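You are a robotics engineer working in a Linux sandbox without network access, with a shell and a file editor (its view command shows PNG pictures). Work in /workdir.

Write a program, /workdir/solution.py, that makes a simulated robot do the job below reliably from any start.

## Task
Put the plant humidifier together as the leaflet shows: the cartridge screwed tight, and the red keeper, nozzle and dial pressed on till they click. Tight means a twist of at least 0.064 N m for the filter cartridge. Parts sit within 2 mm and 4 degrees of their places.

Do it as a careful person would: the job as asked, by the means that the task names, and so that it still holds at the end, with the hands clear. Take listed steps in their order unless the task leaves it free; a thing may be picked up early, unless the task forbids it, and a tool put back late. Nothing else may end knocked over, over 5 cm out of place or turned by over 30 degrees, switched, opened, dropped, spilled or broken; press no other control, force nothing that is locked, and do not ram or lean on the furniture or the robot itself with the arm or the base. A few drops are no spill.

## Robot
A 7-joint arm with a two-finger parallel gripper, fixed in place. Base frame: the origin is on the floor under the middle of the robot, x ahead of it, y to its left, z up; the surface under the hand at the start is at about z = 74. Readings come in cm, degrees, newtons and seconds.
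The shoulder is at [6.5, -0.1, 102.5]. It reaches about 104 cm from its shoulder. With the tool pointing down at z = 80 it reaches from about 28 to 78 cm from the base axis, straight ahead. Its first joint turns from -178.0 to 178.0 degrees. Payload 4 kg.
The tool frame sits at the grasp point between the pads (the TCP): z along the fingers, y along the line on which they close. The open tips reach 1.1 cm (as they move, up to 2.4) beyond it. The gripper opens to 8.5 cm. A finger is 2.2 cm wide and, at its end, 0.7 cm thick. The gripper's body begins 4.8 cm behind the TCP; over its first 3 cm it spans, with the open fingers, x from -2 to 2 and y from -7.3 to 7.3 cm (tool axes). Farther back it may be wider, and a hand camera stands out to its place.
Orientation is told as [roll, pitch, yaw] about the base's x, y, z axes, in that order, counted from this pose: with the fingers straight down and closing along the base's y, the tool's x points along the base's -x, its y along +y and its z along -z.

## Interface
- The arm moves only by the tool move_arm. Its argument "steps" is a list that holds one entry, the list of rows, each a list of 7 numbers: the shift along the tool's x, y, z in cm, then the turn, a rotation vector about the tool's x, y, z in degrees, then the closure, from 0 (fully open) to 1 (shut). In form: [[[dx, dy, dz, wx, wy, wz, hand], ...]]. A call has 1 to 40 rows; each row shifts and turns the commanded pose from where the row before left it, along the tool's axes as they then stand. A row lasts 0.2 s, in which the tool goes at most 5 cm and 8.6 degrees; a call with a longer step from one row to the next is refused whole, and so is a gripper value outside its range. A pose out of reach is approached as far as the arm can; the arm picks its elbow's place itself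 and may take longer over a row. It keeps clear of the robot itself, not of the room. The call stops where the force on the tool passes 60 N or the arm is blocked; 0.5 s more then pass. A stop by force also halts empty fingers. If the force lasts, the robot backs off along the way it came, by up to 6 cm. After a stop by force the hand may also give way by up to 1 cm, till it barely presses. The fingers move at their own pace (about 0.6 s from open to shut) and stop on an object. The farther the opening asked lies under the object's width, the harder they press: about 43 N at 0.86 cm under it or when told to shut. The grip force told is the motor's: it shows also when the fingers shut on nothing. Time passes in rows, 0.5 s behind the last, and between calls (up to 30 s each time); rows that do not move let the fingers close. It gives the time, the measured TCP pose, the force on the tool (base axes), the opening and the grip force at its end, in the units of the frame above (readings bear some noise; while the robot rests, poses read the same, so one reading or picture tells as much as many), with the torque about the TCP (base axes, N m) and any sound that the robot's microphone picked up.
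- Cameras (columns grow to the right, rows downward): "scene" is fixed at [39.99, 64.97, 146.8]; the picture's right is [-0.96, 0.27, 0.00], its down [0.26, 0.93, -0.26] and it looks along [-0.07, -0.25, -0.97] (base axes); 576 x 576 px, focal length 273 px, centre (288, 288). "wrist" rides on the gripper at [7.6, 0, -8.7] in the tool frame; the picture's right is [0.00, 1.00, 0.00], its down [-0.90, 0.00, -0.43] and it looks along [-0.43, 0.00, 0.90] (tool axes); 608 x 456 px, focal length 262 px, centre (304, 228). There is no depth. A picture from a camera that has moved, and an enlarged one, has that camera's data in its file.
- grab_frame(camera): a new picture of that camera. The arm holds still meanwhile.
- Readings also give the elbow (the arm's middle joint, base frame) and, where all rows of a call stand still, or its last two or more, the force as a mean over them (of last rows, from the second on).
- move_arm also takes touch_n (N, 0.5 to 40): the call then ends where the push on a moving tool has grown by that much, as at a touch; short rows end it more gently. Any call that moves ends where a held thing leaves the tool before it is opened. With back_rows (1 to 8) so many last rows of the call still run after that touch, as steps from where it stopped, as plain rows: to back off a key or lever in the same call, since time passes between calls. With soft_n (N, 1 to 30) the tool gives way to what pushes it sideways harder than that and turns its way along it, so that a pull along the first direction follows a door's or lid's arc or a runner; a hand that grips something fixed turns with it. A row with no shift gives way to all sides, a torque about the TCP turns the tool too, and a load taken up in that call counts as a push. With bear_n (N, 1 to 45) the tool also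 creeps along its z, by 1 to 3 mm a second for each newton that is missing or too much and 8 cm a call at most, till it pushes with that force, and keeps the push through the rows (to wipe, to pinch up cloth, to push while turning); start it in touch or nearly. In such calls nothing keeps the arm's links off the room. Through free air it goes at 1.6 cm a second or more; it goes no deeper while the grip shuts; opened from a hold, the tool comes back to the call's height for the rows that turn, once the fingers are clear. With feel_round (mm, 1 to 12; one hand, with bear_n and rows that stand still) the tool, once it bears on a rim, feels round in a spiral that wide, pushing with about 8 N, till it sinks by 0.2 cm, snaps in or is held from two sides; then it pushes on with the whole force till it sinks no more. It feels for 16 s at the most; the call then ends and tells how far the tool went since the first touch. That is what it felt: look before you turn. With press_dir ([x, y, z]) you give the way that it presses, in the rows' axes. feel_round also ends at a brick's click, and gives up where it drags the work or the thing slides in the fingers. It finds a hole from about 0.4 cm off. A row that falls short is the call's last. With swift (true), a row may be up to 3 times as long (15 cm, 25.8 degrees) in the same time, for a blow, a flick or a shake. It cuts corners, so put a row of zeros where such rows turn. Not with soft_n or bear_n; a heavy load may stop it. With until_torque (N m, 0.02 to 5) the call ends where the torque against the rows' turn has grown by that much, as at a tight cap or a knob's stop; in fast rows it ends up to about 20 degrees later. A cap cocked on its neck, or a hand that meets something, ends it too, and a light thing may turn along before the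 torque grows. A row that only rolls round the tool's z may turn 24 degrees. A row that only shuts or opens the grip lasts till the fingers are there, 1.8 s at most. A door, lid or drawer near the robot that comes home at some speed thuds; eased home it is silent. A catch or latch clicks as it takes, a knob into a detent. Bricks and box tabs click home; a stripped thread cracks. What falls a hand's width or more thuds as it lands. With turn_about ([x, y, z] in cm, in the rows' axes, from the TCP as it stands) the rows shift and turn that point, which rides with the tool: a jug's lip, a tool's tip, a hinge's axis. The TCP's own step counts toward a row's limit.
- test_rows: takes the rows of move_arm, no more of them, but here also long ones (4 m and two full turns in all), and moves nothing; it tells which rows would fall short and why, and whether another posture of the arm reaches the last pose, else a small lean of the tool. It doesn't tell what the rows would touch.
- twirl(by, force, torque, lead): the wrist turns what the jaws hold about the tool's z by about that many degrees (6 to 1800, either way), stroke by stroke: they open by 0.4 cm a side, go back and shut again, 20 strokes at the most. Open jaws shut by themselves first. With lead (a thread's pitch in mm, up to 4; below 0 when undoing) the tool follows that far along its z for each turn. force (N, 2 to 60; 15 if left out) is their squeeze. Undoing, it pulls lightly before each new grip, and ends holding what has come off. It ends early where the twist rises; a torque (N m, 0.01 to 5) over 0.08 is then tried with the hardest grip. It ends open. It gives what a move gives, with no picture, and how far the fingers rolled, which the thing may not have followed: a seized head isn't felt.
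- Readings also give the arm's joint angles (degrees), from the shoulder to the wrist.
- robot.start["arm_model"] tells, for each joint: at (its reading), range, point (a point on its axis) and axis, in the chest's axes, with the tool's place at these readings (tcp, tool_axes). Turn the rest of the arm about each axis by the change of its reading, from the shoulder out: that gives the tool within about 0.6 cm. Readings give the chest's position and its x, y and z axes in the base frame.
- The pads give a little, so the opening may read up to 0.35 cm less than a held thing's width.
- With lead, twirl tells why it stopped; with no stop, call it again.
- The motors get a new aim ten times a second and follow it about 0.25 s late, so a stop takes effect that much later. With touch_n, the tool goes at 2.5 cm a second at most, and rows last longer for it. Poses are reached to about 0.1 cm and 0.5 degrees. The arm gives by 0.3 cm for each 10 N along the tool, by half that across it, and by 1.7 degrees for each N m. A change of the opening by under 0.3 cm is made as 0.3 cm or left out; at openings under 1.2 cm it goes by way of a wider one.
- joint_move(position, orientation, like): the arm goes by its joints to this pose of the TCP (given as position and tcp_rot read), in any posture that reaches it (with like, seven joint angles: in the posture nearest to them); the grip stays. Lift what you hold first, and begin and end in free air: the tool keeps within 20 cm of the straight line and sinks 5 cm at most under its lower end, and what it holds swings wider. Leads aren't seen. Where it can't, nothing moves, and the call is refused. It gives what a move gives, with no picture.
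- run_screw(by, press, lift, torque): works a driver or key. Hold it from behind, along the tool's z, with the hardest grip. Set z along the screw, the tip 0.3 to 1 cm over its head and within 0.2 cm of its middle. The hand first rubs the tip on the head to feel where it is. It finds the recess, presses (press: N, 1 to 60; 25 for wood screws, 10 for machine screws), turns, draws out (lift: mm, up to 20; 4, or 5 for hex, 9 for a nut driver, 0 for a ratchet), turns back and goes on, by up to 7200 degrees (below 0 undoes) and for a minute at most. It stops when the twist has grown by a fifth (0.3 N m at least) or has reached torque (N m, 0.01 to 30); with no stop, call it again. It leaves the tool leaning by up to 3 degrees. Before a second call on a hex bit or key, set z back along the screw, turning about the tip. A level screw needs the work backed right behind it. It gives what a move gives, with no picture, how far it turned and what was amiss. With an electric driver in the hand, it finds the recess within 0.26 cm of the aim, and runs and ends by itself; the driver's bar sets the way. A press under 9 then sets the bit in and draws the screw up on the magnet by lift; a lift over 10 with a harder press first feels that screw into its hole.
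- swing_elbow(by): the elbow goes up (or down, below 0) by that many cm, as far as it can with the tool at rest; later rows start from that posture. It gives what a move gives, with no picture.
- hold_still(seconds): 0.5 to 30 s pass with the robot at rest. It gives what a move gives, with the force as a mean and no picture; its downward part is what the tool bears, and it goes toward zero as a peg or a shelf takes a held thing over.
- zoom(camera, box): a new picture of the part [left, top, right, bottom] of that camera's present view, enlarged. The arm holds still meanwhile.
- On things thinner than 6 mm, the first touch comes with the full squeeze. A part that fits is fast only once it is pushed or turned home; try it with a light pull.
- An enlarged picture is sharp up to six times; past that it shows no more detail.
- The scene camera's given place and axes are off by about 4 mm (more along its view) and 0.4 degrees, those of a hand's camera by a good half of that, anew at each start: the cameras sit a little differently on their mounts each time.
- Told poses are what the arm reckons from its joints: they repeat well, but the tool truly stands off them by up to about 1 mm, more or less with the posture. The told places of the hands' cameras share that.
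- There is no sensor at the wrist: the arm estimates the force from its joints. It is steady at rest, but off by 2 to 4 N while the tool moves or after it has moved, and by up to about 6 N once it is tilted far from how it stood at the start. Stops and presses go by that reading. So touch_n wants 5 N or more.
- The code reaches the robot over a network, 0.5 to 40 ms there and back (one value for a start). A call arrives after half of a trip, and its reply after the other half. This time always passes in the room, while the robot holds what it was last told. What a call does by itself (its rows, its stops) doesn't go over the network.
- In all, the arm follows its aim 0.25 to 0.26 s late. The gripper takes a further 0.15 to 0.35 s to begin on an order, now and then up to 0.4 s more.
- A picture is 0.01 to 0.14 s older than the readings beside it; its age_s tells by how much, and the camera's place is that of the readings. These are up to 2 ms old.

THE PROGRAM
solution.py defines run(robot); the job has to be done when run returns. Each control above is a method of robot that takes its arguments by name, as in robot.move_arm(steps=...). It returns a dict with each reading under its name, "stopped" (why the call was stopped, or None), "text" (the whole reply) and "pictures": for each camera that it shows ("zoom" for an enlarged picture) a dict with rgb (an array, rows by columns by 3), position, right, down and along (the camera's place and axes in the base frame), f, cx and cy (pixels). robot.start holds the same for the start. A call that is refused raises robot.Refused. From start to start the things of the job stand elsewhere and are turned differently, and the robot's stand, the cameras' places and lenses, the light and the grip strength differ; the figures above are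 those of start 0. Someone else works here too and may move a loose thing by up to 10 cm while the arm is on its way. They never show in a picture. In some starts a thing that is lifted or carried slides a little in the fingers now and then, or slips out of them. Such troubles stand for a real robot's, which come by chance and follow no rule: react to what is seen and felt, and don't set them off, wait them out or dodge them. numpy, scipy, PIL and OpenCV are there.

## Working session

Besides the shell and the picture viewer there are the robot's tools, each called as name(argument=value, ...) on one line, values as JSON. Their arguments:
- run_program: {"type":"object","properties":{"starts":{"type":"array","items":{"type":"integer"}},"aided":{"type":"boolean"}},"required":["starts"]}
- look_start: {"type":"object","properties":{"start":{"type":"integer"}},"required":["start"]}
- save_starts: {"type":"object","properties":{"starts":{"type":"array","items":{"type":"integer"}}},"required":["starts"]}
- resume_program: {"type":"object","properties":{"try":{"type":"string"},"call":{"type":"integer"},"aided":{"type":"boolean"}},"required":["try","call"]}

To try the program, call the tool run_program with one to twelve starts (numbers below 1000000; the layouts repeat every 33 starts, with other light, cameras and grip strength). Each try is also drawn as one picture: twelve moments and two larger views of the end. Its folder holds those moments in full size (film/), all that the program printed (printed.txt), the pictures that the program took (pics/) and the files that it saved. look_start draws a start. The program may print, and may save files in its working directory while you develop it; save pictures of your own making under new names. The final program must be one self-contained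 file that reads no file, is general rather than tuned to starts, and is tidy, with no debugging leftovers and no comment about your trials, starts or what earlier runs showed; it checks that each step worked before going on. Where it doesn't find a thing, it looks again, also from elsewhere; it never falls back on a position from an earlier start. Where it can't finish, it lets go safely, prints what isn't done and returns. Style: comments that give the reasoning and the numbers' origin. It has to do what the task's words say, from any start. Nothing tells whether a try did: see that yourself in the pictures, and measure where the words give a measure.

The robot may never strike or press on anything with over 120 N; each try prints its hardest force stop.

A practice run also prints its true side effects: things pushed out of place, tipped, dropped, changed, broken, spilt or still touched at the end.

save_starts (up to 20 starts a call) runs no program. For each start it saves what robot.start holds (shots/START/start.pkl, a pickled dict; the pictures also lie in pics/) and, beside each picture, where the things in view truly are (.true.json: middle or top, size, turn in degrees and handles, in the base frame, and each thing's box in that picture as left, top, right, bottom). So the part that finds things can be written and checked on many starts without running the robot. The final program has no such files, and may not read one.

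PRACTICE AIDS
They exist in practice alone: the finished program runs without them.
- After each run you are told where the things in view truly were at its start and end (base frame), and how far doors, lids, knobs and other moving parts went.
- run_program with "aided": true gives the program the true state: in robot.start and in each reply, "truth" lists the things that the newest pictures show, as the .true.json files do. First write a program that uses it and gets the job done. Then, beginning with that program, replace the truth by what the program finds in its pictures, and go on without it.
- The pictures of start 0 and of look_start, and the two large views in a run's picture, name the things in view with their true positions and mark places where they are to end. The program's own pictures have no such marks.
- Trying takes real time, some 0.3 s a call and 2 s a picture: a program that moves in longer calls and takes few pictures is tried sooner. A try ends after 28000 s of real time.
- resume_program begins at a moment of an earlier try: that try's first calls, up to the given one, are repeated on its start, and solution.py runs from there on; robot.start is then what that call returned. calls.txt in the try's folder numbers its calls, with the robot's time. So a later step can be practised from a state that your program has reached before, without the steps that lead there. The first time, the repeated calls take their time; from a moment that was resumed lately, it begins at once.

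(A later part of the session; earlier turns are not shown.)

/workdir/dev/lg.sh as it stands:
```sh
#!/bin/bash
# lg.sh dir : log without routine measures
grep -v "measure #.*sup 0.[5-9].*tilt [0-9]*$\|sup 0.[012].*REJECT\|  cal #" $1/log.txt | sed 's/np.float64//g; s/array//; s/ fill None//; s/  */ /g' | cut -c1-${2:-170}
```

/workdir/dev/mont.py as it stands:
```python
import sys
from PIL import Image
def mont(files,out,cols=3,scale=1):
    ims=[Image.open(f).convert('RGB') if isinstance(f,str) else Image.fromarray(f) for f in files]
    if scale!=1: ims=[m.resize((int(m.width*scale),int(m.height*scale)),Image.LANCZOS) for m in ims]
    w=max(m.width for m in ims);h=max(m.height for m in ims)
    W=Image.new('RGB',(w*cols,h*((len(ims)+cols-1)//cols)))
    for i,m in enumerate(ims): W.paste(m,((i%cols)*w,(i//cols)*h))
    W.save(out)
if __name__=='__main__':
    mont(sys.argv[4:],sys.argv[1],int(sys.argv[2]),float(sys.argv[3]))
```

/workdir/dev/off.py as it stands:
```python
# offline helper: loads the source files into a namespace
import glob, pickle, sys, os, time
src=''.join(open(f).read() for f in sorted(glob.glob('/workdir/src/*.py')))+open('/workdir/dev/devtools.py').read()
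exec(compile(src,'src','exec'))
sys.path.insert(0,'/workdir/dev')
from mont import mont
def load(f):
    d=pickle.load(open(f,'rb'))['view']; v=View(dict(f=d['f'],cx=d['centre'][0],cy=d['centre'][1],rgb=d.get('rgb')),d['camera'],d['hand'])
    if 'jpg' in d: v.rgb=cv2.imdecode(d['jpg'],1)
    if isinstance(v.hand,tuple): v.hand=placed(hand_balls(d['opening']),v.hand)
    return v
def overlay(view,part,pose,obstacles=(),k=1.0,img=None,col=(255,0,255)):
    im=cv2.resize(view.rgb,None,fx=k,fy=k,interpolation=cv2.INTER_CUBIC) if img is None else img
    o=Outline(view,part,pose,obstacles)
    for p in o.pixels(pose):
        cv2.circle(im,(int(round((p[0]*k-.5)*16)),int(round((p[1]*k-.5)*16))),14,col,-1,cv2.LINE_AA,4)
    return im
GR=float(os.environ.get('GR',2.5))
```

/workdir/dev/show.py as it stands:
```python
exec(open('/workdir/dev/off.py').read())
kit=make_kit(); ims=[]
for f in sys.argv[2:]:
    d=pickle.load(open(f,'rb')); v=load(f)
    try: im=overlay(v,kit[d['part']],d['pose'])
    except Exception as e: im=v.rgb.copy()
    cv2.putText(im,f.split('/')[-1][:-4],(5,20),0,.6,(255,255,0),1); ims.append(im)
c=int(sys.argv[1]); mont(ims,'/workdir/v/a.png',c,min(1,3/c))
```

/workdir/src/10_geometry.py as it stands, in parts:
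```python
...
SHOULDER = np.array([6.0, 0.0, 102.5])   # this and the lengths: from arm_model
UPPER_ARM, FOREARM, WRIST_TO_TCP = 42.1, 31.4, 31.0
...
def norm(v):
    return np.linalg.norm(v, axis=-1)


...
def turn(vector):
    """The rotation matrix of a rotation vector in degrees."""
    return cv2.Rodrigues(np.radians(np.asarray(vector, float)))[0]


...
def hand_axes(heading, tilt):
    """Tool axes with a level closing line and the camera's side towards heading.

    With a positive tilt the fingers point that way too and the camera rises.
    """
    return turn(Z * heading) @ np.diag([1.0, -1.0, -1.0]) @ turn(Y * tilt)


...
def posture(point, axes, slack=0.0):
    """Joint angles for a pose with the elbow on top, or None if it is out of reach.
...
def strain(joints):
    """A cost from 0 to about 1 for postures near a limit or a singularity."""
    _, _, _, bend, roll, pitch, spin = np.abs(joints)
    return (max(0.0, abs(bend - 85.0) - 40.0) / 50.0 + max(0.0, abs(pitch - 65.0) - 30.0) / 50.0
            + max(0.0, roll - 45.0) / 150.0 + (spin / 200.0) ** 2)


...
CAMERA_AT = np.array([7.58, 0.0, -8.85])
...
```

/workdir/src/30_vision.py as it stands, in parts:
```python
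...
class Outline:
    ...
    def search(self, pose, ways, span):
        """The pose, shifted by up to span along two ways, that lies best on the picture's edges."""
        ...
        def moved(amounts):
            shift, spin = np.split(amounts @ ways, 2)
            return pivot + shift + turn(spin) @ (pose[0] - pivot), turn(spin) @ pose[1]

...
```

```bash
cd /workdir && ls runs | tail -12 && ls shots | head -30 && ls dev && cat dev/t_plan.py | head -60 && ls runs/020_start1 | head -20 && dev/lg.sh runs/020_start1 | tail -70
```

```text
018_start2
018_start8
019_start0
019_start1
019_start2
019_start3
020_start0
020_start1
020_start2
020_start3
021_start1
022_start1
0
1
10
11
12
13
14
15
16
17
18
19
2
3
4
5
6
7
8
9
build.sh
cal0.pkl
devtools.py
dims.pkl
e1.py
e2.py
e3.py
e4.py
e5.py
e6.py
e7.py
e8.py
e9.py
g1.py
g2.py
g3.py
geo.py
lg.sh
lib0.py
lint.py
m1.py
m2.py
m3.py
m4.py
m5.py
m6.py
m7.py
m8.py
mont.py
off.py
show.py
show2.py
src_v1
sub.py
t_box.py
t_col.py
t_det.py
t_dims.py
t_fit.py
t_fit2.py
t_grip.py
t_hand.py
t_ik.py
t_meas.py
t_mount.py
t_plan.py
t_s.py
t_slide.py
tr.py
exec(open('/workdir/dev/off.py').read())
import json
def truth_of(s):
    T={}
    for f in glob.glob(f'/workdir/shots/{s}/**/*.true.json',recursive=True):
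        d=json.load(open(f)); d=d if isinstance(d,list) else d.get('things',d)
        for t in d: T[t['name']]=t
    return T
def bench_of(s):
    d=f'runs/014_start{s}'; b=Bench(); T=pickle.load(open(d+'/truth.pkl','rb'))
    for n,p in b.kit.items(): p.pose=true_pose(p,T[TRUE[n]])
    views=[]; tone=None
    for i in (2,1,3):
        v=load(sorted(glob.glob(d+'/k*survey.pkl'))[i]); tone=table_tone(v,tone); views.append((v,tone))
    b.ground=Ground(views,b.kit.values(),74); return b
def carry(b,p,hand,berth):
    grip=relative(hand,p.pose); b.place(p,compose(raised(*[berthed(p,grip,berth)[0],-berthed(p,grip,berth)[1]]),grip))
if __name__=='__main__':
  for s in map(int,sys.argv[1:]):
    b=bench_of(s); base=b.base; t0=time.time()
    st=lambda: f'r={norm((base.pose[0]-SHOULDER)[:2]):.0f} box={wrap(azimuth(base.pose[1][:,0])-outward(base.pose[0])):.0f} c={b.base_cost(base.pose):.2f}'
    out=[f'{s:2d} '+st()]
    m=b.base_move(1.3)
    if m: p0=base.pose[0]; carry(b,base,m.grasp.hand,m.berth); out.append('-> '+st()+' by %.0f'%norm(p0-base.pose[0]))
    for n,p in list(b.kit.items())[1:]:
        o=n[:4]
        for i in range(4):
            m=b.next_move(p)
            if not m: o+=' NONE'; break
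            o+=' %.0f'%heading_and_tilt(m.grasp.hand[1])[1]+('' if m.part is p else m.part.name)
            if m.berth is None: break
            o+='q%d'%m.berth.quarters; carry(b,m.part,m.grasp.hand,m.berth)
        out.append(o); p.pose=(p.seat,np.eye(3)); p.seated=p.done=True
    print(' | '.join(out),'%.0fs'%(time.time()-t0),flush=True)
calls.txt
film
film.png
k001_survey.pkl
k002_measure_base.pkl
k003_measure_cartridge.pkl
k004_measure_tank.pkl
k005_measure_pipe.pkl
k006_measure_lid.pkl
k007_measure_nozzle.pkl
k008_measure_dial.pkl
k009_survey.pkl
k010_measure_float_ring.pkl
k011_measure_keeper.pkl
k012_survey.pkl
k013_cal_base.pkl
k014_glance.pkl
k015_cal_base.pkl
k016_cal_base.pkl
k017_cal_base.pkl
 565 move dial 0.65 tilt -20.00 None
 573 TRUTH moved mist dial [51.4, 23.4, 74.9] [49.4, 15.4, 74.9] last seen at call 570
 573 glance dial
 574 TROUBLE the dial has been moved
 580 across 6 [ 41. 9. -16. 112. 8. 24. -7.] off [-14. 1. -16. -1. 8. 0. -7.]
 586 across 17 [ 54. 10. -26. 112. 13. 24. -12.] off [-22. 2. -26. -1. 13. 1. -12.]
 592 measure #168 dial sup 0.40 fill 0.00/0.00 moved [-0.49 -1.57 0. ] turn 2.9 ERR [-72.05 90.66 0.31] ang 90 tilt 0 REJECT
 593 measure #169 dial sup 0.42 fill 0.05/0.00 moved [-0.26 -1.61 0. ] turn 3.1 ERR [-72.18 90.83 0.31] ang 90 tilt 0 REJECT
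 594 measure #170 dial sup 0.42 fill 0.30/0.00 moved [0.78 1.6 0. ] turn 1.8 ERR [-65.81 93.35 0.31] ang 90 tilt 0 REJECT
 595 measure #171 dial sup 0.34 fill 0.20/0.00 moved [1.58 1.11 0. ] turn 1.0 ERR [-65.69 93.65 0.31] ang 90 tilt 0 REJECT
 596 measure #172 dial sup 0.40 fill 0.13/0.00 moved [-0.41 -1.5 0. ] turn 2.8 ERR [-72.11 90.74 0.31] ang 90 tilt 0 REJECT
 598 measure #174 dial sup 0.40 fill 0.13/0.00 moved [-0.65 -1.57 0. ] turn 2.8 ERR [-73.11 92.06 0.31] ang 90 tilt 0 REJECT
 599 measure #175 dial sup 0.31 fill 0.87/0.00 moved [-0.42 -1.35 0. ] turn 1.6 ERR [-69.2 90.07 0.31] ang 90 tilt 0 REJECT
 600 measure #176 dial sup 0.38 fill 0.21/0.00 moved [1.01 1.11 0. ] turn 0.3 ERR [-65.38 93.45 0.31] ang 90 tilt 0 REJECT
 603 across 17 [ 96. 36. -62. 80. 36. 92. 26.] off [-35. 12. -62. -1. 28. 10. -25.]
 606 glance base
 607 measure #179 base sup 0.34 fill 0.16/0.32 moved [0.03 0.2 0. ] turn 24.3 ERR [ 0.02 0.15 -0.09] ang 78 tilt 0 REJECT
 607 TROUBLE the base has been moved
 609 across 16 [ 46. 12. -41. 111. 22. 26. -20.] off [-35. 3. -41. -1. 22. 2. -20.]
 617 across 6 [ 63. 14. -48. 112. 29. 26. -26.] off [-40. 5. -48. -1. 29. 3. -26.]
 629 across 19 [ 97. 36. -60. 80. 35. 91. 27.] off [-34. 12. -60. -2. 27. 10. -24.]
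 635 measure #189 dial sup 0.45 fill 0.00/0.00 moved [0.34 0.38 0. ] turn 1.9 ERR [-69.37 25.03 0.31] ang 90 tilt 0
 635 TROUBLE the hand cannot get at the dial
 637 across 14 [ 65. 13. -44. 112. 26. 26. -23.] off [-37. 4. -44. -1. 26. 2. -23.]
 645 across 6 [ 67. 28. -80. 111. 61. 41. -54.] off [-57. 20. -80. -1. 61. 17. -54.]
 650 measure #196 dial sup 0.33 fill 0.85/0.00 moved [-0.8 -0.91 0. ] turn 3.1 ERR [-98.53 11.85 0.31] ang 90 tilt 0 REJECT
 651 measure #197 dial sup 0.35 fill 0.32/0.00 moved [-0.73 -0.81 0. ] turn 2.5 ERR [-107.84 17.24 0.31] ang 90 tilt 0 REJECT
 652 measure #198 dial sup 0.36 fill 0.74/0.00 moved [-0.66 -1.07 0. ] turn 3.8 ERR [-98.75 11.64 0.31] ang 90 tilt 0 REJECT
 655 across 12 [ 24. 27. -78. 111. 58. 39. -51.] off [-57. 18. -78. -2. 58. 15. -51.]
 661 across 17 [ 91. 49. -101. 111. 79. 67. -65.] off [ -56. 40. -101. -2. 79. 43. -65.]
 666 across 23 [ 6. 56. -107. 111. 84. 77. -67.] off [ -53. 48. -107. -2. 84. 53. -67.]
 672 no box
 676 across 46 [110. 58. -69. 51. 76. 60. -36.] off [-56. -4. -69. 28. 67. 10. -23.]
 681 go None [37.34 35.23 22.28] [110.2, 58.0, -68.3, 51.3, 76.5, 60.3, -37.0]
 681 TROUBLE the hand met something on its way
 683 across 11 [ 58. 34. -91. 108. 63. 51. -53.] off [-61. 27. -91. -1. 63. 22. -53.]
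 690 across 21 [112. 45. -59. 71. 62. 51. -40.] off [-54. -18. -59. 48. 53. 1. -27.]
 695 go None [34.38 20.62 22.44] [111.9, 45.0, -59.2, 71.0, 62.0, 50.9, -40.3]
 695 TROUBLE the hand met something on its way
 697 across 10 [ 60. 22. -78. 107. 48. 40. -41.] off [-59. 16. -78. -2. 48. 11. -41.]
 704 across 21 [112. 45. -60. 71. 62. 51. -40.] off [-54. -17. -60. 48. 53. 1. -27.]
 709 go None [34.25 20.51 22.46] [112.1, 45.1, -59.4, 70.9, 62.4, 51.2, -40.2]
 709 TROUBLE the hand met something on its way
 711 across 10 [ 60. 22. -78. 107. 47. 40. -41.] off [-59. 16. -78. -2. 47. 11. -41.]
 718 across 21 [111. 46. -61. 71. 63. 52. -40.] off [-54. -17. -61. 48. 54. 2. -27.]
 723 go None [34.19 20.34 22.46] [111.8, 45.6, -60.7, 70.8, 63.1, 52.0, -40.2]
 723 TROUBLE the hand met something on its way
 725 across 10 [ 60. 22. -78. 108. 46. 39. -40.] off [-59. 16. -78. -1. 46. 9. -40.]
 732 across 21 [112. 45. -60. 71. 63. 52. -40.] off [-54. -17. -60. 48. 54. 2. -27.]
 737 go None [34.41 20.5 22.4 ] [111.8, 45.4, -60.1, 70.9, 62.8, 51.8, -40.5]
 737 TROUBLE the hand met something on its way
 739 across 10 [ 60. 22. -78. 108. 47. 39. -40.] off [-59. 16. -78. -1. 47. 10. -40.]
 746 across 21 [112. 45. -59. 71. 62. 52. -40.] off [-53. -18. -59. 48. 53. 1. -28.]
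 751 go None [34.43 20.55 22.6 ] [112.4, 44.8, -59.0, 70.8, 62.5, 51.7, -40.7]
 751 TROUBLE the hand met something on its way
 753 across 10 [ 59. 23. -78. 107. 47. 40. -40.] off [-60. 16. -78. -2. 47. 10. -40.]
 760 across 21 [112. 45. -60. 71. 63. 51. -40.] off [-54. -18. -60. 48. 54. 1. -27.]
 765 go None [34.44 20.6 22.64] [111.8, 45.0, -59.8, 71.1, 62.8, 51.4, -40.6]
 765 TROUBLE the hand met something on its way
 767 across 10 [ 59. 22. -78. 107. 46. 40. -40.] off [-60. 16. -78. -2. 46. 10. -40.]
 774 across 21 [112. 45. -60. 71. 62. 52. -40.] off [-54. -17. -60. 48. 53. 2. -27.]
 779 go None [34.53 20.52 22.37] [112.1, 45.1, -59.6, 70.8, 62.5, 51.9, -40.4]
 779 TROUBLE the hand met something on its way
 781 across 10 [ 60. 22. -77. 108. 46. 38. -40.] off [-59. 15. -77. -1. 46. 9. -40.]
 788 across 21 [112. 45. -60. 71. 63. 51. -41.] off [-54. -18. -60. 48. 54. 1. -28.]
 793 go None [34.41 20.72 22.53] [112.0, 45.1, -59.5, 71.0, 63.0, 51.4, -40.8]
 793 TROUBLE the hand met something on its way
 795 across 11 [ 84. 57. -122. 112. 81. 90. -69.] off [ -54. 68. -122. -12. 81. 59. -69.]
 800 go None [-3.43 3.2 4.1 ] [96.5, 70.3, -136.4, 117.5, 86.3, 114.0, -77.1]
 801 END t 1271.00 cpu 131
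```

```bash
cd /workdir; cat dev/off.py; cat dev/g3.py; python3 -c "
import json
print(json.dumps(json.load(open('shots/1/pics/000_scene.true.json')),indent=0)[:3000])" 2>&1 | tr '\n' ' ' | cut -c1-2500
```

```text
# offline helper: loads the source files into a namespace
import glob, pickle, sys, os, time
src=''.join(open(f).read() for f in sorted(glob.glob('/workdir/src/*.py')))+open('/workdir/dev/devtools.py').read()
exec(compile(src,'src','exec'))
sys.path.insert(0,'/workdir/dev')
from mont import mont
def load(f):
    d=pickle.load(open(f,'rb'))['view']; v=View(dict(f=d['f'],cx=d['centre'][0],cy=d['centre'][1],rgb=d.get('rgb')),d['camera'],d['hand'])
    if 'jpg' in d: v.rgb=cv2.imdecode(d['jpg'],1)
    if isinstance(v.hand,tuple): v.hand=placed(hand_balls(d['opening']),v.hand)
    return v
def overlay(view,part,pose,obstacles=(),k=1.0,img=None,col=(255,0,255)):
    im=cv2.resize(view.rgb,None,fx=k,fy=k,interpolation=cv2.INTER_CUBIC) if img is None else img
    o=Outline(view,part,pose,obstacles)
    for p in o.pixels(pose):
        cv2.circle(im,(int(round((p[0]*k-.5)*16)),int(round((p[1]*k-.5)*16))),14,col,-1,cv2.LINE_AA,4)
    return im
GR=float(os.environ.get('GR',2.5))
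exec(open('/workdir/dev/off.py').read())
kit=make_kit(); ims=[]; p=kit[sys.argv[1]]; p.tumbled=True
for f in sys.argv[2:]:
    k=pickle.load(open(f,'rb')); v=load(f); im=v.rgb.copy()
    t=k['truth'].get(TRUE[p.name])
    if t: cv2.circle(im,tuple(v.project(np.array(t['centre'])).astype(int)),18,(0,255,0),1)
    if k.get('tone') is not None:
        for i,s in enumerate(sightings(v,p,k['tone'],74.)): cv2.putText(im,str(i),tuple(v.project(s[0]).astype(int)),0,.5,(0,255,255),1)
    cv2.putText(im,f.split('/')[-1][:-4],(5,20),0,.6,(255,255,0),1); ims.append(im)
mont(ims,'/workdir/v/a.png',3,1)
{ "time_s": 0.0, "things": [ { "name": "humidifier base", "centre": [ 54.2, 38.2, 77.0 ], "size": [ 12.0, 16.8, 6.0 ], "yaw": 134.0, "tilt": 0, "foot_top_z": [ 74.0, 80.0 ], "box": [ 228, 309, 291, 363 ] }, { "name": "float ring", "centre": [ 37.1, 37.4, 74.7 ], "size": [ 2.2, 2.1, 1.4 ], "yaw": 131.0, "tilt": 0, "foot_top_z": [ 74.0, 75.4 ], "box": [ 319, 348, 328, 358 ] }, { "name": "humidifier tank", "centre": [ 41.9, 45.9, 79.0 ], "size": [ 11.0, 11.0, 10.0 ], "yaw": 146.0, "tilt": 0, "foot_top_z": [ 74.0, 84.0 ], "handles": [ [ 41.9, 45.9, 82.6 ] ], "box": [ 275, 345, 325, 403 ] }, { "name": "mist pipe", "centre": [ 75.5, 35.0, 81.5 ], "size": [ 2.8, 2.8, 15.0 ], "yaw": 138.0, "tilt": 0, "foot_top_z": [ 74.0, 89.0 ], "box": [ 172, 280, 199, 317 ] }, { "name": "tank lid", "centre": [ 59.0, 18.2, 75.4 ], "size": [ 11.0, 11.0, 2.8 ], "yaw": -127.0, "tilt": 0, "foot_top_z": [ 74.0, 76.8 ], "handles": [ [ 59.0, 18.2, 76.0 ] ], "box": [ 248, 262, 284, 292 ] }, { "name": "float keeper", "centre": [ 43.3, 58.5, 74.7 ], "size": [ 1.4, 1.4, 1.4 ], "yaw": 51.0, "tilt": 0, "foot_top_z": [ 74.0, 75.4 ], "box": [ 276, 429, 283, 437 ] }, { "name": "filter cartridge", "centre": [ 35.2, 27.2, 75.3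 ], "size": [ 2.6, 2.6, 3.2 ], "yaw": -109.0, "tilt": 90, "foot_top_z": [ 74.0, 76.6 ], "box": [ 331, 313, 345, 327 ] }, { "name": "mist nozzle", "centre": [ 62.4, 32.3, 75.3 ], "size": [ 3.4, 3.4, 2.7 ], "yaw": 160.0, "tilt": 0, "foot_top_z": [ 74.0, 76.7 ], "box": [ 233, 307, 246, 321 ] }, { "name": "mist dial", "centre": [ 51.4, 23.4, 74.9 ], "size": [ 2.6, 2.6, 1.8 ], "yaw": 137.0, "tilt": 0, "foot_top_z": [ 74.0, 75.8 ], "box": [ 281, 291, 290, 302 ] }, { "name": "heat sink", "centre": [ 13.5, 58.5, 75.5 ], "size": [ 4.8, 4.8, 3.1 ], "yaw": 135.0, "tilt": 0, "foot_top_z": [ 74.0, 77.1 ], "box": [ 402, 459, 430, 487 ] }, { "name": "thumb knob", "centre": [ 26.0, 62.4, 75.3 ], "size": [ 2.9, 2.9, 2.6 ], "yaw": 135.0, "tilt": 0, "foot_top_z": [ 74.0, 76.6 ], "box": [ 347, 468, 362, 485 ] }, { "name": "heat sink", "centre": [ 19.0, 64.0, 75.5 ], "size": [ 4.8, 4.8, 3.1 ], "yaw": 135.0, "tilt": 0, "foot_top_z": [ 74.0, 77.1 ], "box": [ 373, 481, 401, 511 ] }, { "name": "light module", "centre": [ 5.2, 57.8, 74.9 ], "size": [ 2.6, 2.6, 1.8 ], "yaw": 135.0, "tilt": 0, "foot_top_z": [ 74.0, 75.8 ], "box": [ 447, 474, 464, 489 ] }, { "name": "thumb knob", "centre": [ 31.3, 67.7, 75.3 ], "size": [ 2.9, 2.9, 2.6 ], "yaw": 135.0, "tilt": 0, "foot_top_z": [ 74.0, 76.6 ], "box": [ 317
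```

```bash
cd /workdir && python3 - <<'E'
import json,glob,numpy as np,pickle
np.set_printoptions(suppress=True,precision=1,linewidth=200)
N=['humidifier base','float ring','float keeper','filter cartridge','humidifier tank','mist pipe','tank lid','mist nozzle','mist dial']
for s in range(20):
    T={}
    for f in glob.glob(f'shots/{s}/pics/*.true.json'):
        for t in json.load(open(f))['things']: T[t['name']]=t
    st=pickle.load(open(f'shots/{s}/start.pkl','rb')); sc=st['pictures']['scene']
    e,a=np.array(sc['position']),np.array(sc['along']); aim=e+a*(74-e[2])/a[2]
    az=lambda p: np.degrees(np.arctan2(p[1],p[0]-6)); r=lambda p: np.hypot(p[1],p[0]-6)
    P=np.array([T[n]['centre'] for n in N if n in T]); A=[az(p) for p in P]
    print(s,len(P),'aim az %.0f r %.0f'%(az(aim),r(aim)),'hand az %.0f'%az(st['position']),'parts az %.0f..%.0f mean %.0f'%(min(A),max(A),np.mean(A)),'r %.0f..%.0f'%(min(map(r,P)),max(map(r,P))),'base az %.0f r %.0f'%(A[0],r(P[0])), 'f %.0f'%st['pictures']['wrist']['f'], 'sh',st['arm_model']['joints'][0]['point'] if isinstance(st['arm_model'],dict) and 'joints' in st['arm_model'] else '')
E
python3 dev/show.py 3 runs/020_start1/k001_survey.pkl runs/020_start1/k009_survey.pkl runs/020_start1/k012_survey.pkl runs/020_start3/k001_survey.pkl $(ls runs/020_start2/k*survey.pkl | head -2)
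```

```text
0 9 aim az 58 r 55 hand az 79 parts az 31..74 mean 52 r 41..80 base az 60 r 59 f 262 sh 
1 9 aim az 25 r 50 hand az 61 parts az 19..57 mean 38 r 40..78 base az 38 r 62 f 262 sh 
2 9 aim az 43 r 49 hand az 32 parts az 36..74 mean 53 r 41..71 base az 53 r 62 f 262 sh 
3 9 aim az 67 r 36 hand az 89 parts az 18..61 mean 36 r 37..68 base az 61 r 44 f 262 sh 
4 9 aim az 60 r 71 hand az 60 parts az 19..54 mean 35 r 50..83 base az 37 r 67 f 262 sh 
5 9 aim az 27 r 43 hand az 25 parts az 17..66 mean 39 r 47..75 base az 41 r 61 f 262 sh 
6 9 aim az 36 r 56 hand az 50 parts az 30..80 mean 50 r 40..69 base az 51 r 58 f 262 sh 
7 9 aim az 45 r 39 hand az 82 parts az 29..67 mean 43 r 39..82 base az 46 r 55 f 262 sh 
8 9 aim az 35 r 48 hand az 4 parts az 20..78 mean 45 r 42..70 base az 40 r 60 f 262 sh 
9 9 aim az 46 r 73 hand az 3 parts az 27..83 mean 50 r 41..75 base az 52 r 59 f 262 sh 
10 9 aim az 44 r 53 hand az 56 parts az 26..63 mean 41 r 47..72 base az 47 r 61 f 262 sh 
11 9 aim az 48 r 53 hand az 52 parts az 28..63 mean 41 r 45..78 base az 44 r 68 f 262 sh 
12 9 aim az 36 r 55 hand az 20 parts az 16..69 mean 38 r 36..57 base az 49 r 52 f 262 sh 
13 9 aim az 11 r 52 hand az -7 parts az 14..59 mean 34 r 43..81 base az 37 r 62 f 262 sh 
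14 9 aim az 57 r 49 hand az 78 parts az 36..76 mean 50 r 34..71 base az 59 r 52 f 262 sh 
15 9 aim az 19 r 62 hand az 28 parts az -22..42 mean 6 r 35..61 base az 22 r 61 f 262 sh 
16 9 aim az 45 r 46 hand az 58 parts az 33..69 mean 50 r 45..71 base az 50 r 56 f 262 sh 
17 9 aim az 39 r 42 hand az 59 parts az 12..64 mean 39 r 49..74 base az 44 r 63 f 262 sh 
18 9 aim az 58 r 32 hand az 84 parts az 23..65 mean 43 r 40..72 base az 46 r 52 f 262 sh 
19 9 aim az 62 r 39 hand az 78 parts az 32..67 mean 49 r 49..80 base az 47 r 67 f 262 sh Traceback (most recent call last):
  File "/workdir/dev/show.py", line 4, in <module>
    d=pickle.load(open(f,'rb')); v=load(f)
                  ~~~~^^^^^^^^
FileNotFoundError: [Errno 2] No such file or directory: 'runs/020_start3/k001_survey.pkl'
```

View /workdir/v/a.png

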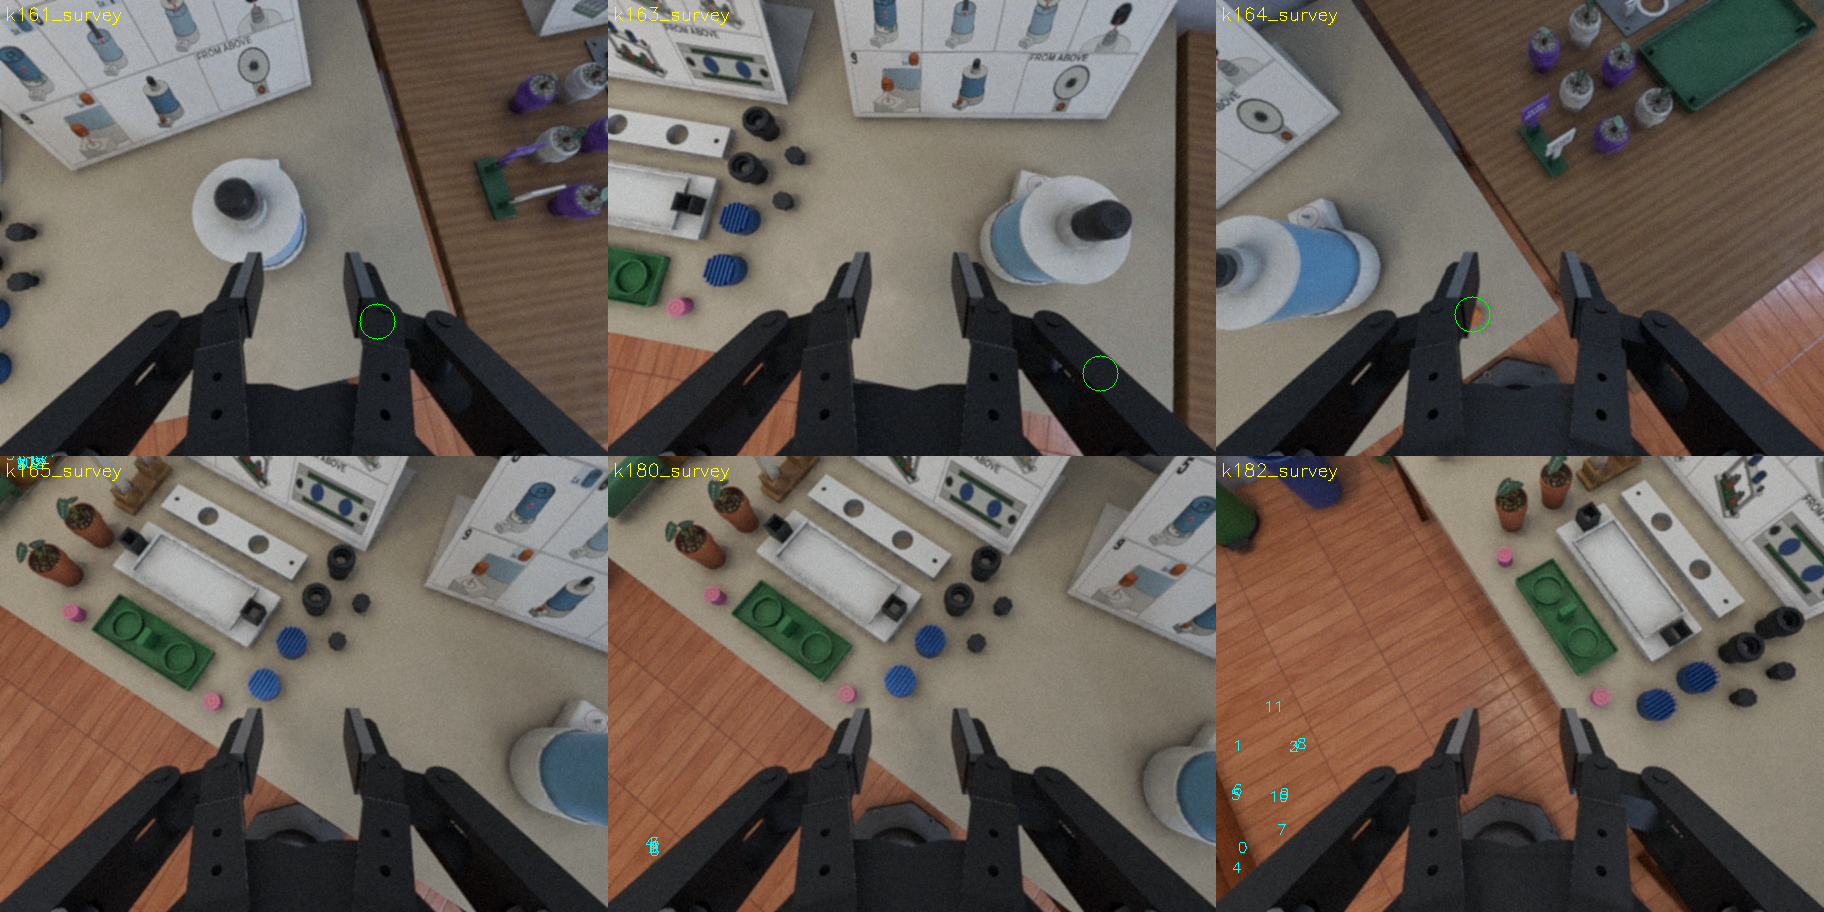

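```bash
cd /workdir && python3 - <<'E'
import re,glob,numpy as np,collections
D=collections.defaultdict(list);F=[]
for f in glob.glob('runs/019*/log.txt')+glob.glob('runs/020*/log.txt')+glob.glob('runs/018*/log.txt'):
    for l in open(f):
        m=re.search(r'measure #(\d+) (.*) sup (\S+) fill (\S+)/(\S+) moved.*ERR \[(.*?)\]',l)
        if not m: continue
        e=np.linalg.norm(np.array(m[6].split(),float)); s,o,b=map(float,m.group(3,4,5))
        if e<0.6 and 'REJECT' not in l: D[m[2]].append((o,s,f[5:-8],m[1]))
        elif e>2 and s>0.38: F.append((m[2],s,o,b,round(e),f[5:-8],m[1],'REJECT' in l))
for k,v in D.items():
    v.sort(); print(k,len(v),'own pct',np.percentile([x[0] for x in v],[0,5,25,50]).round(2),'sup pct',np.percentile([x[1] for x in v],[0,5,25,50]).round(2),v[:4])
print(len(F)); 
for x in sorted(F,key=lambda x:-x[1])[:30]: print(x)
E
python3 - <<'E'
exec(open('/workdir/dev/off.py').read())
def fk(j):
    upper=turn(Z*j[0])@turn(Y*j[1])@turn(Z*j[2]); fore=upper@turn(Y*j[3]); axes=fore@turn(-Z*j[4])@turn(Y*j[5])@turn(Z*(180-j[6]))
    return SHOULDER+(UPPER_ARM*upper+FOREARM*fore+WRIST_TO_TCP*axes)[:,2],axes
for j in ([54,10,-26,112,13,24,-12],[46,12,-41,111,22,26,-20],[96,36,-62,80,36,92,26],[67,28,-80,111,61,41,-54]):
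    j=np.array(j,float); p=fk(j); k=posture(*p,2); print(k.round(), [ (fk(x)[0]-p[0]).round(1) for x in np.linspace(j,k,5)[1:]])
import itertools
for r,h in itertools.product((36,42,47,52,57,62),(0,30,45,60,90,120)):
    axes=hand_axes(h,25.5); p=SHOULDER*[1,1,0]+r*X+114*Z-axes@CAMERA_AT; j=posture(p,axes); print(r,h,j if j is None else (j.round(),round(strain(j),2)))
E
```

```text
base 134 own pct [0.01 0.12 0.33 0.6 ] sup pct [0.31 0.63 0.7  0.76] [(0.01, 0.87, '020_start1', '130'), (0.04, 0.86, '020_start1', '117'), (0.06, 0.91, '020_start1', '156'), (0.07, 0.74, '020_start1', '152')]
float ring 37 own pct [0.83 0.9  0.93 0.99] sup pct [0.76 0.79 0.87 0.88] [(0.83, 0.94, '018_start8', '66'), (0.88, 0.89, '018_start8', '47'), (0.9, 0.87, '020_start3', '4'), (0.9, 0.91, '018_start8', '64')]
tank 91 own pct [0.57 0.62 0.78 0.81] sup pct [0.46 0.69 0.75 0.78] [(0.57, 0.76, '020_start1', '115'), (0.57, 0.78, '020_start3', '110'), (0.59, 0.7, '018_start8', '136'), (0.59, 0.77, '020_start1', '111')]
lid 63 own pct [0.34 0.71 0.82 1.  ] sup pct [0.68 0.79 0.82 0.85] [(0.34, 0.83, '020_start3', '155'), (0.71, 0.79, '020_start3', '7'), (0.71, 0.87, '018_start2', '125'), (0.71, 0.87, '020_start1', '119')]
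nozzle 102 own pct [0.77 0.93 0.99 1.  ] sup pct [0.53 0.55 0.63 0.66] [(0.77, 0.59, '018_start8', '120'), (0.77, 0.69, '018_start8', '89'), (0.81, 0.86, '020_start3', '9'), (0.9, 0.66, '020_start0', '153')]
keeper 35 own pct [0.45 0.97 1.   1.  ] sup pct [0.74 0.77 0.83 0.86] [(0.45, 0.85, '020_start3', '39'), (0.95, 0.74, '018_start0', '51'), (0.98, 0.86, '020_start3', '25'), (0.99, 0.79, '020_start1', '61')]
cartridge 92 own pct [0.59 0.62 0.8  0.88] sup pct [0.53 0.56 0.63 0.72] [(0.59, 0.71, '018_start0', '162'), (0.6, 0.7, '018_start0', '136'), (0.61, 0.58, '018_start1', '196'), (0.61, 0.71, '018_start0', '110')]
pipe 89 own pct [0.1  0.19 0.88 0.95] sup pct [0.57 0.68 0.78 0.82] [(0.1, 0.86, '018_start8', '158'), (0.1, 0.91, '020_start2', '102'), (0.11, 0.88, '020_start3', '121'), (0.14, 0.82, '020_start1', '128')]
dial 63 own pct [0.55 0.7  0.95 0.99] sup pct [0.49 0.56 0.61 0.72] [(0.55, 0.5, '018_start1', '184'), (0.63, 0.77, '020_start1', '157'), (0.69, 0.68, '020_start1', '94'), (0.69, 0.75, '020_start1', '54')]
29
('nozzle', 0.98, 0.0, 0.0, 49, '018_start8', '10', False)
('dial', 0.83, 0.0, 0.0, 3, '018_start2', '162', False)
('dial', 0.78, 0.01, 0.0, 3, '018_start2', '193', False)
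('dial', 0.68, 0.77, 0.0, 135, '020_start1', '199', False)
('dial', 0.57, 0.0, 0.0, 74, '020_start1', '177', False)
('base', 0.53, 0.08, 0.04, 50, '020_start1', '204', False)
('dial', 0.52, 0.0, 0.0, 31, '018_start2', '179', False)
('base', 0.51, 0.09, 0.06, 50, '020_start1', '187', False)
('dial', 0.47, 0.52, 0.0, 32, '018_start2', '177', False)
('dial', 0.47, 0.62, 0.0, 32, '018_start2', '186', False)
('dial', 0.47, 0.74, 0.02, 31, '018_start2', '209', False)
('dial', 0.46, 0.63, 0.0, 32, '018_start2', '185', False)
('dial', 0.46, 0.63, 0.0, 32, '018_start2', '217', False)
('dial', 0.46, 0.5, 0.0, 32, '018_start2', '221', False)
('dial', 0.45, 0.0, 0.0, 74, '020_start1', '189', False)
('dial', 0.45, 0.67, 0.0, 32, '018_start2', '189', True)
('dial', 0.45, 0.0, 0.0, 31, '018_start2', '211', False)
('dial', 0.45, 0.67, 0.0, 32, '018_start2', '218', False)
('dial', 0.44, 0.63, 0.0, 32, '018_start2', '168', True)
('dial', 0.44, 0.05, 0.16, 29, '018_start2', '176', True)
('nozzle', 0.42, 0.96, 0.0, 66, '020_start3', '8', True)
('dial', 0.42, 0.05, 0.0, 116, '020_start1', '169', True)
('dial', 0.42, 0.3, 0.0, 114, '020_start1', '170', True)
('dial', 0.42, 0.65, 0.0, 32, '018_start2', '200', True)
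('cartridge', 0.42, 1.0, 0.0, 4, '018_start1', '182', True)
('dial', 0.41, 0.61, 0.0, 32, '018_start2', '158', True)
('dial', 0.4, 0.0, 0.0, 116, '020_start1', '168', True)
('dial', 0.4, 0.13, 0.0, 116, '020_start1', '172', True)
('dial', 0.4, 0.13, 0.0, 118, '020_start1', '174', True)
[ 32.   9.   0. 112.  25.  26. -23.] [array([-0. , -0. , -0.2]), array([-0.1, -0. , -0.3]), array([-0. , -0. , -0.2]), array([0., 0., 0.])]
[ 12.  10.   0. 111.  40.  31. -36.] [array([-0.1,  0. , -0.6]), array([-0.2,  0. , -0.8]), array([-0.1,  0. , -0.6]), array([-0.,  0.,  0.])]
[ 61.  25.   0.  80.  58. 112.   7.] [array([ 0.3, -0.1, -1.8]), array([ 0.4, -0.1, -2.3]), array([ 0.3, -0. , -1.7]), array([ 0.,  0., -0.])]
[ 10.  11.   0. 111.  82.  71. -66.] [array([ 0.2, -1. , -4.2]), array([ 0.3, -1.2, -5.6]), array([ 0.3, -0.8, -4.1]), array([0., 0., 0.])]
36 0 (array([  0., -12.,   0., 127.,  -0.,  40.,  -0.]), np.float64(0.03))
36 30 (array([-21.,  -7.,   0., 122., -26.,  50.,  65.]), np.float64(0.1))
36 45 (array([-25.,  -2.,   0., 118., -29.,  58.,  84.]), np.float64(0.18))
36 60 (array([-27.,   4.,   0., 112., -28.,  65.,  99.]), np.float64(0.25))
36 90 (array([-24.,  15.,   0.,  99., -24.,  79., 122.]), np.float64(0.37))
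36 120 (array([-18.,  23.,   0.,  86., -17.,  90., 141.]), np.float64(0.49))
42 0 (array([  0.,  -4.,   0., 120.,  -0.,  38.,  -0.]), np.float64(0.0))
42 30 (array([-16.,   1.,   0., 115., -25.,  48.,  60.]), np.float64(0.09))
42 45 (array([-21.,   6.,   0., 110., -28.,  57.,  80.]), np.float64(0.16))
42 60 (array([-23.,  11.,   0., 103., -28.,  65.,  95.]), np.float64(0.22))
42 90 (array([-21.,  22.,   0.,  88., -24.,  80., 118.]), np.float64(0.35))
42 120 (array([-16.,  31.,   0.,  73., -18.,  94., 137.]), np.float64(0.47))
47 0 (array([  0.,   3.,   0., 113.,  -0.,  38.,  -0.]), np.float64(0.0))
47 30 (array([-14.,   7.,   0., 108., -24.,  48.,  57.]), np.float64(0.08))
47 45 (array([-18.,  12.,   0., 103., -27.,  57.,  77.]), np.float64(0.15))
47 60 (array([-20.,  17.,   0.,  96., -28.,  66.,  91.]), np.float64(0.21))
47 90 (array([-19.,  28.,   0.,  79., -24.,  83., 114.]), np.float64(0.33))
47 120 (array([-14.,  38.,   0.,  61., -18.,  99., 134.]), np.float64(0.53))
52 0 (array([  0.,  10.,   0., 105.,  -0.,  40.,  -0.]), np.float64(0.0))
52 30 (array([-12.,  14.,   0., 100., -23.,  49.,  55.]), np.float64(0.07))
52 45 (array([-16.,  18.,   0.,  94., -26.,  58.,  73.]), np.float64(0.13))
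52 60 (array([-18.,  23.,   0.,  87., -27.,  67.,  88.]), np.float64(0.19))
52 90 (array([-17.,  34.,   0.,  68., -24.,  87., 111.]), np.float64(0.31))
52 120 (array([-13.,  46.,   0.,  45., -19., 106., 131.]), np.float64(0.64))
57 0 (array([ 0., 16.,  0., 97., -0., 42., -0.]), np.float64(0.0))
57 30 (array([-11.,  20.,   0.,  91., -21.,  51.,  52.]), np.float64(0.07))
57 45 (array([-14.,  24.,   0.,  85., -25.,  60.,  70.]), np.float64(0.12))
57 60 (array([-16.,  29.,   0.,  76., -26.,  70.,  84.]), np.float64(0.18))
57 90 (array([-16.,  42.,   0.,  54., -24.,  92., 107.]), np.float64(0.29))
57 120 None
62 0 (array([ 0., 22.,  0., 87., -0., 45., -0.]), np.float64(0.0))
62 30 (array([-10.,  26.,   0.,  81., -20.,  54.,  49.]), np.float64(0.06))
62 45 (array([-13.,  31.,   0.,  74., -24.,  63.,  67.]), np.float64(0.11))
62 60 (array([-15.,  36.,   0.,  65., -26.,  74.,  81.]), np.float64(0.16))
62 90 (array([-15.,  51.,   0.,  36., -25.,  99., 102.]), np.float64(0.54))
62 120 None
```

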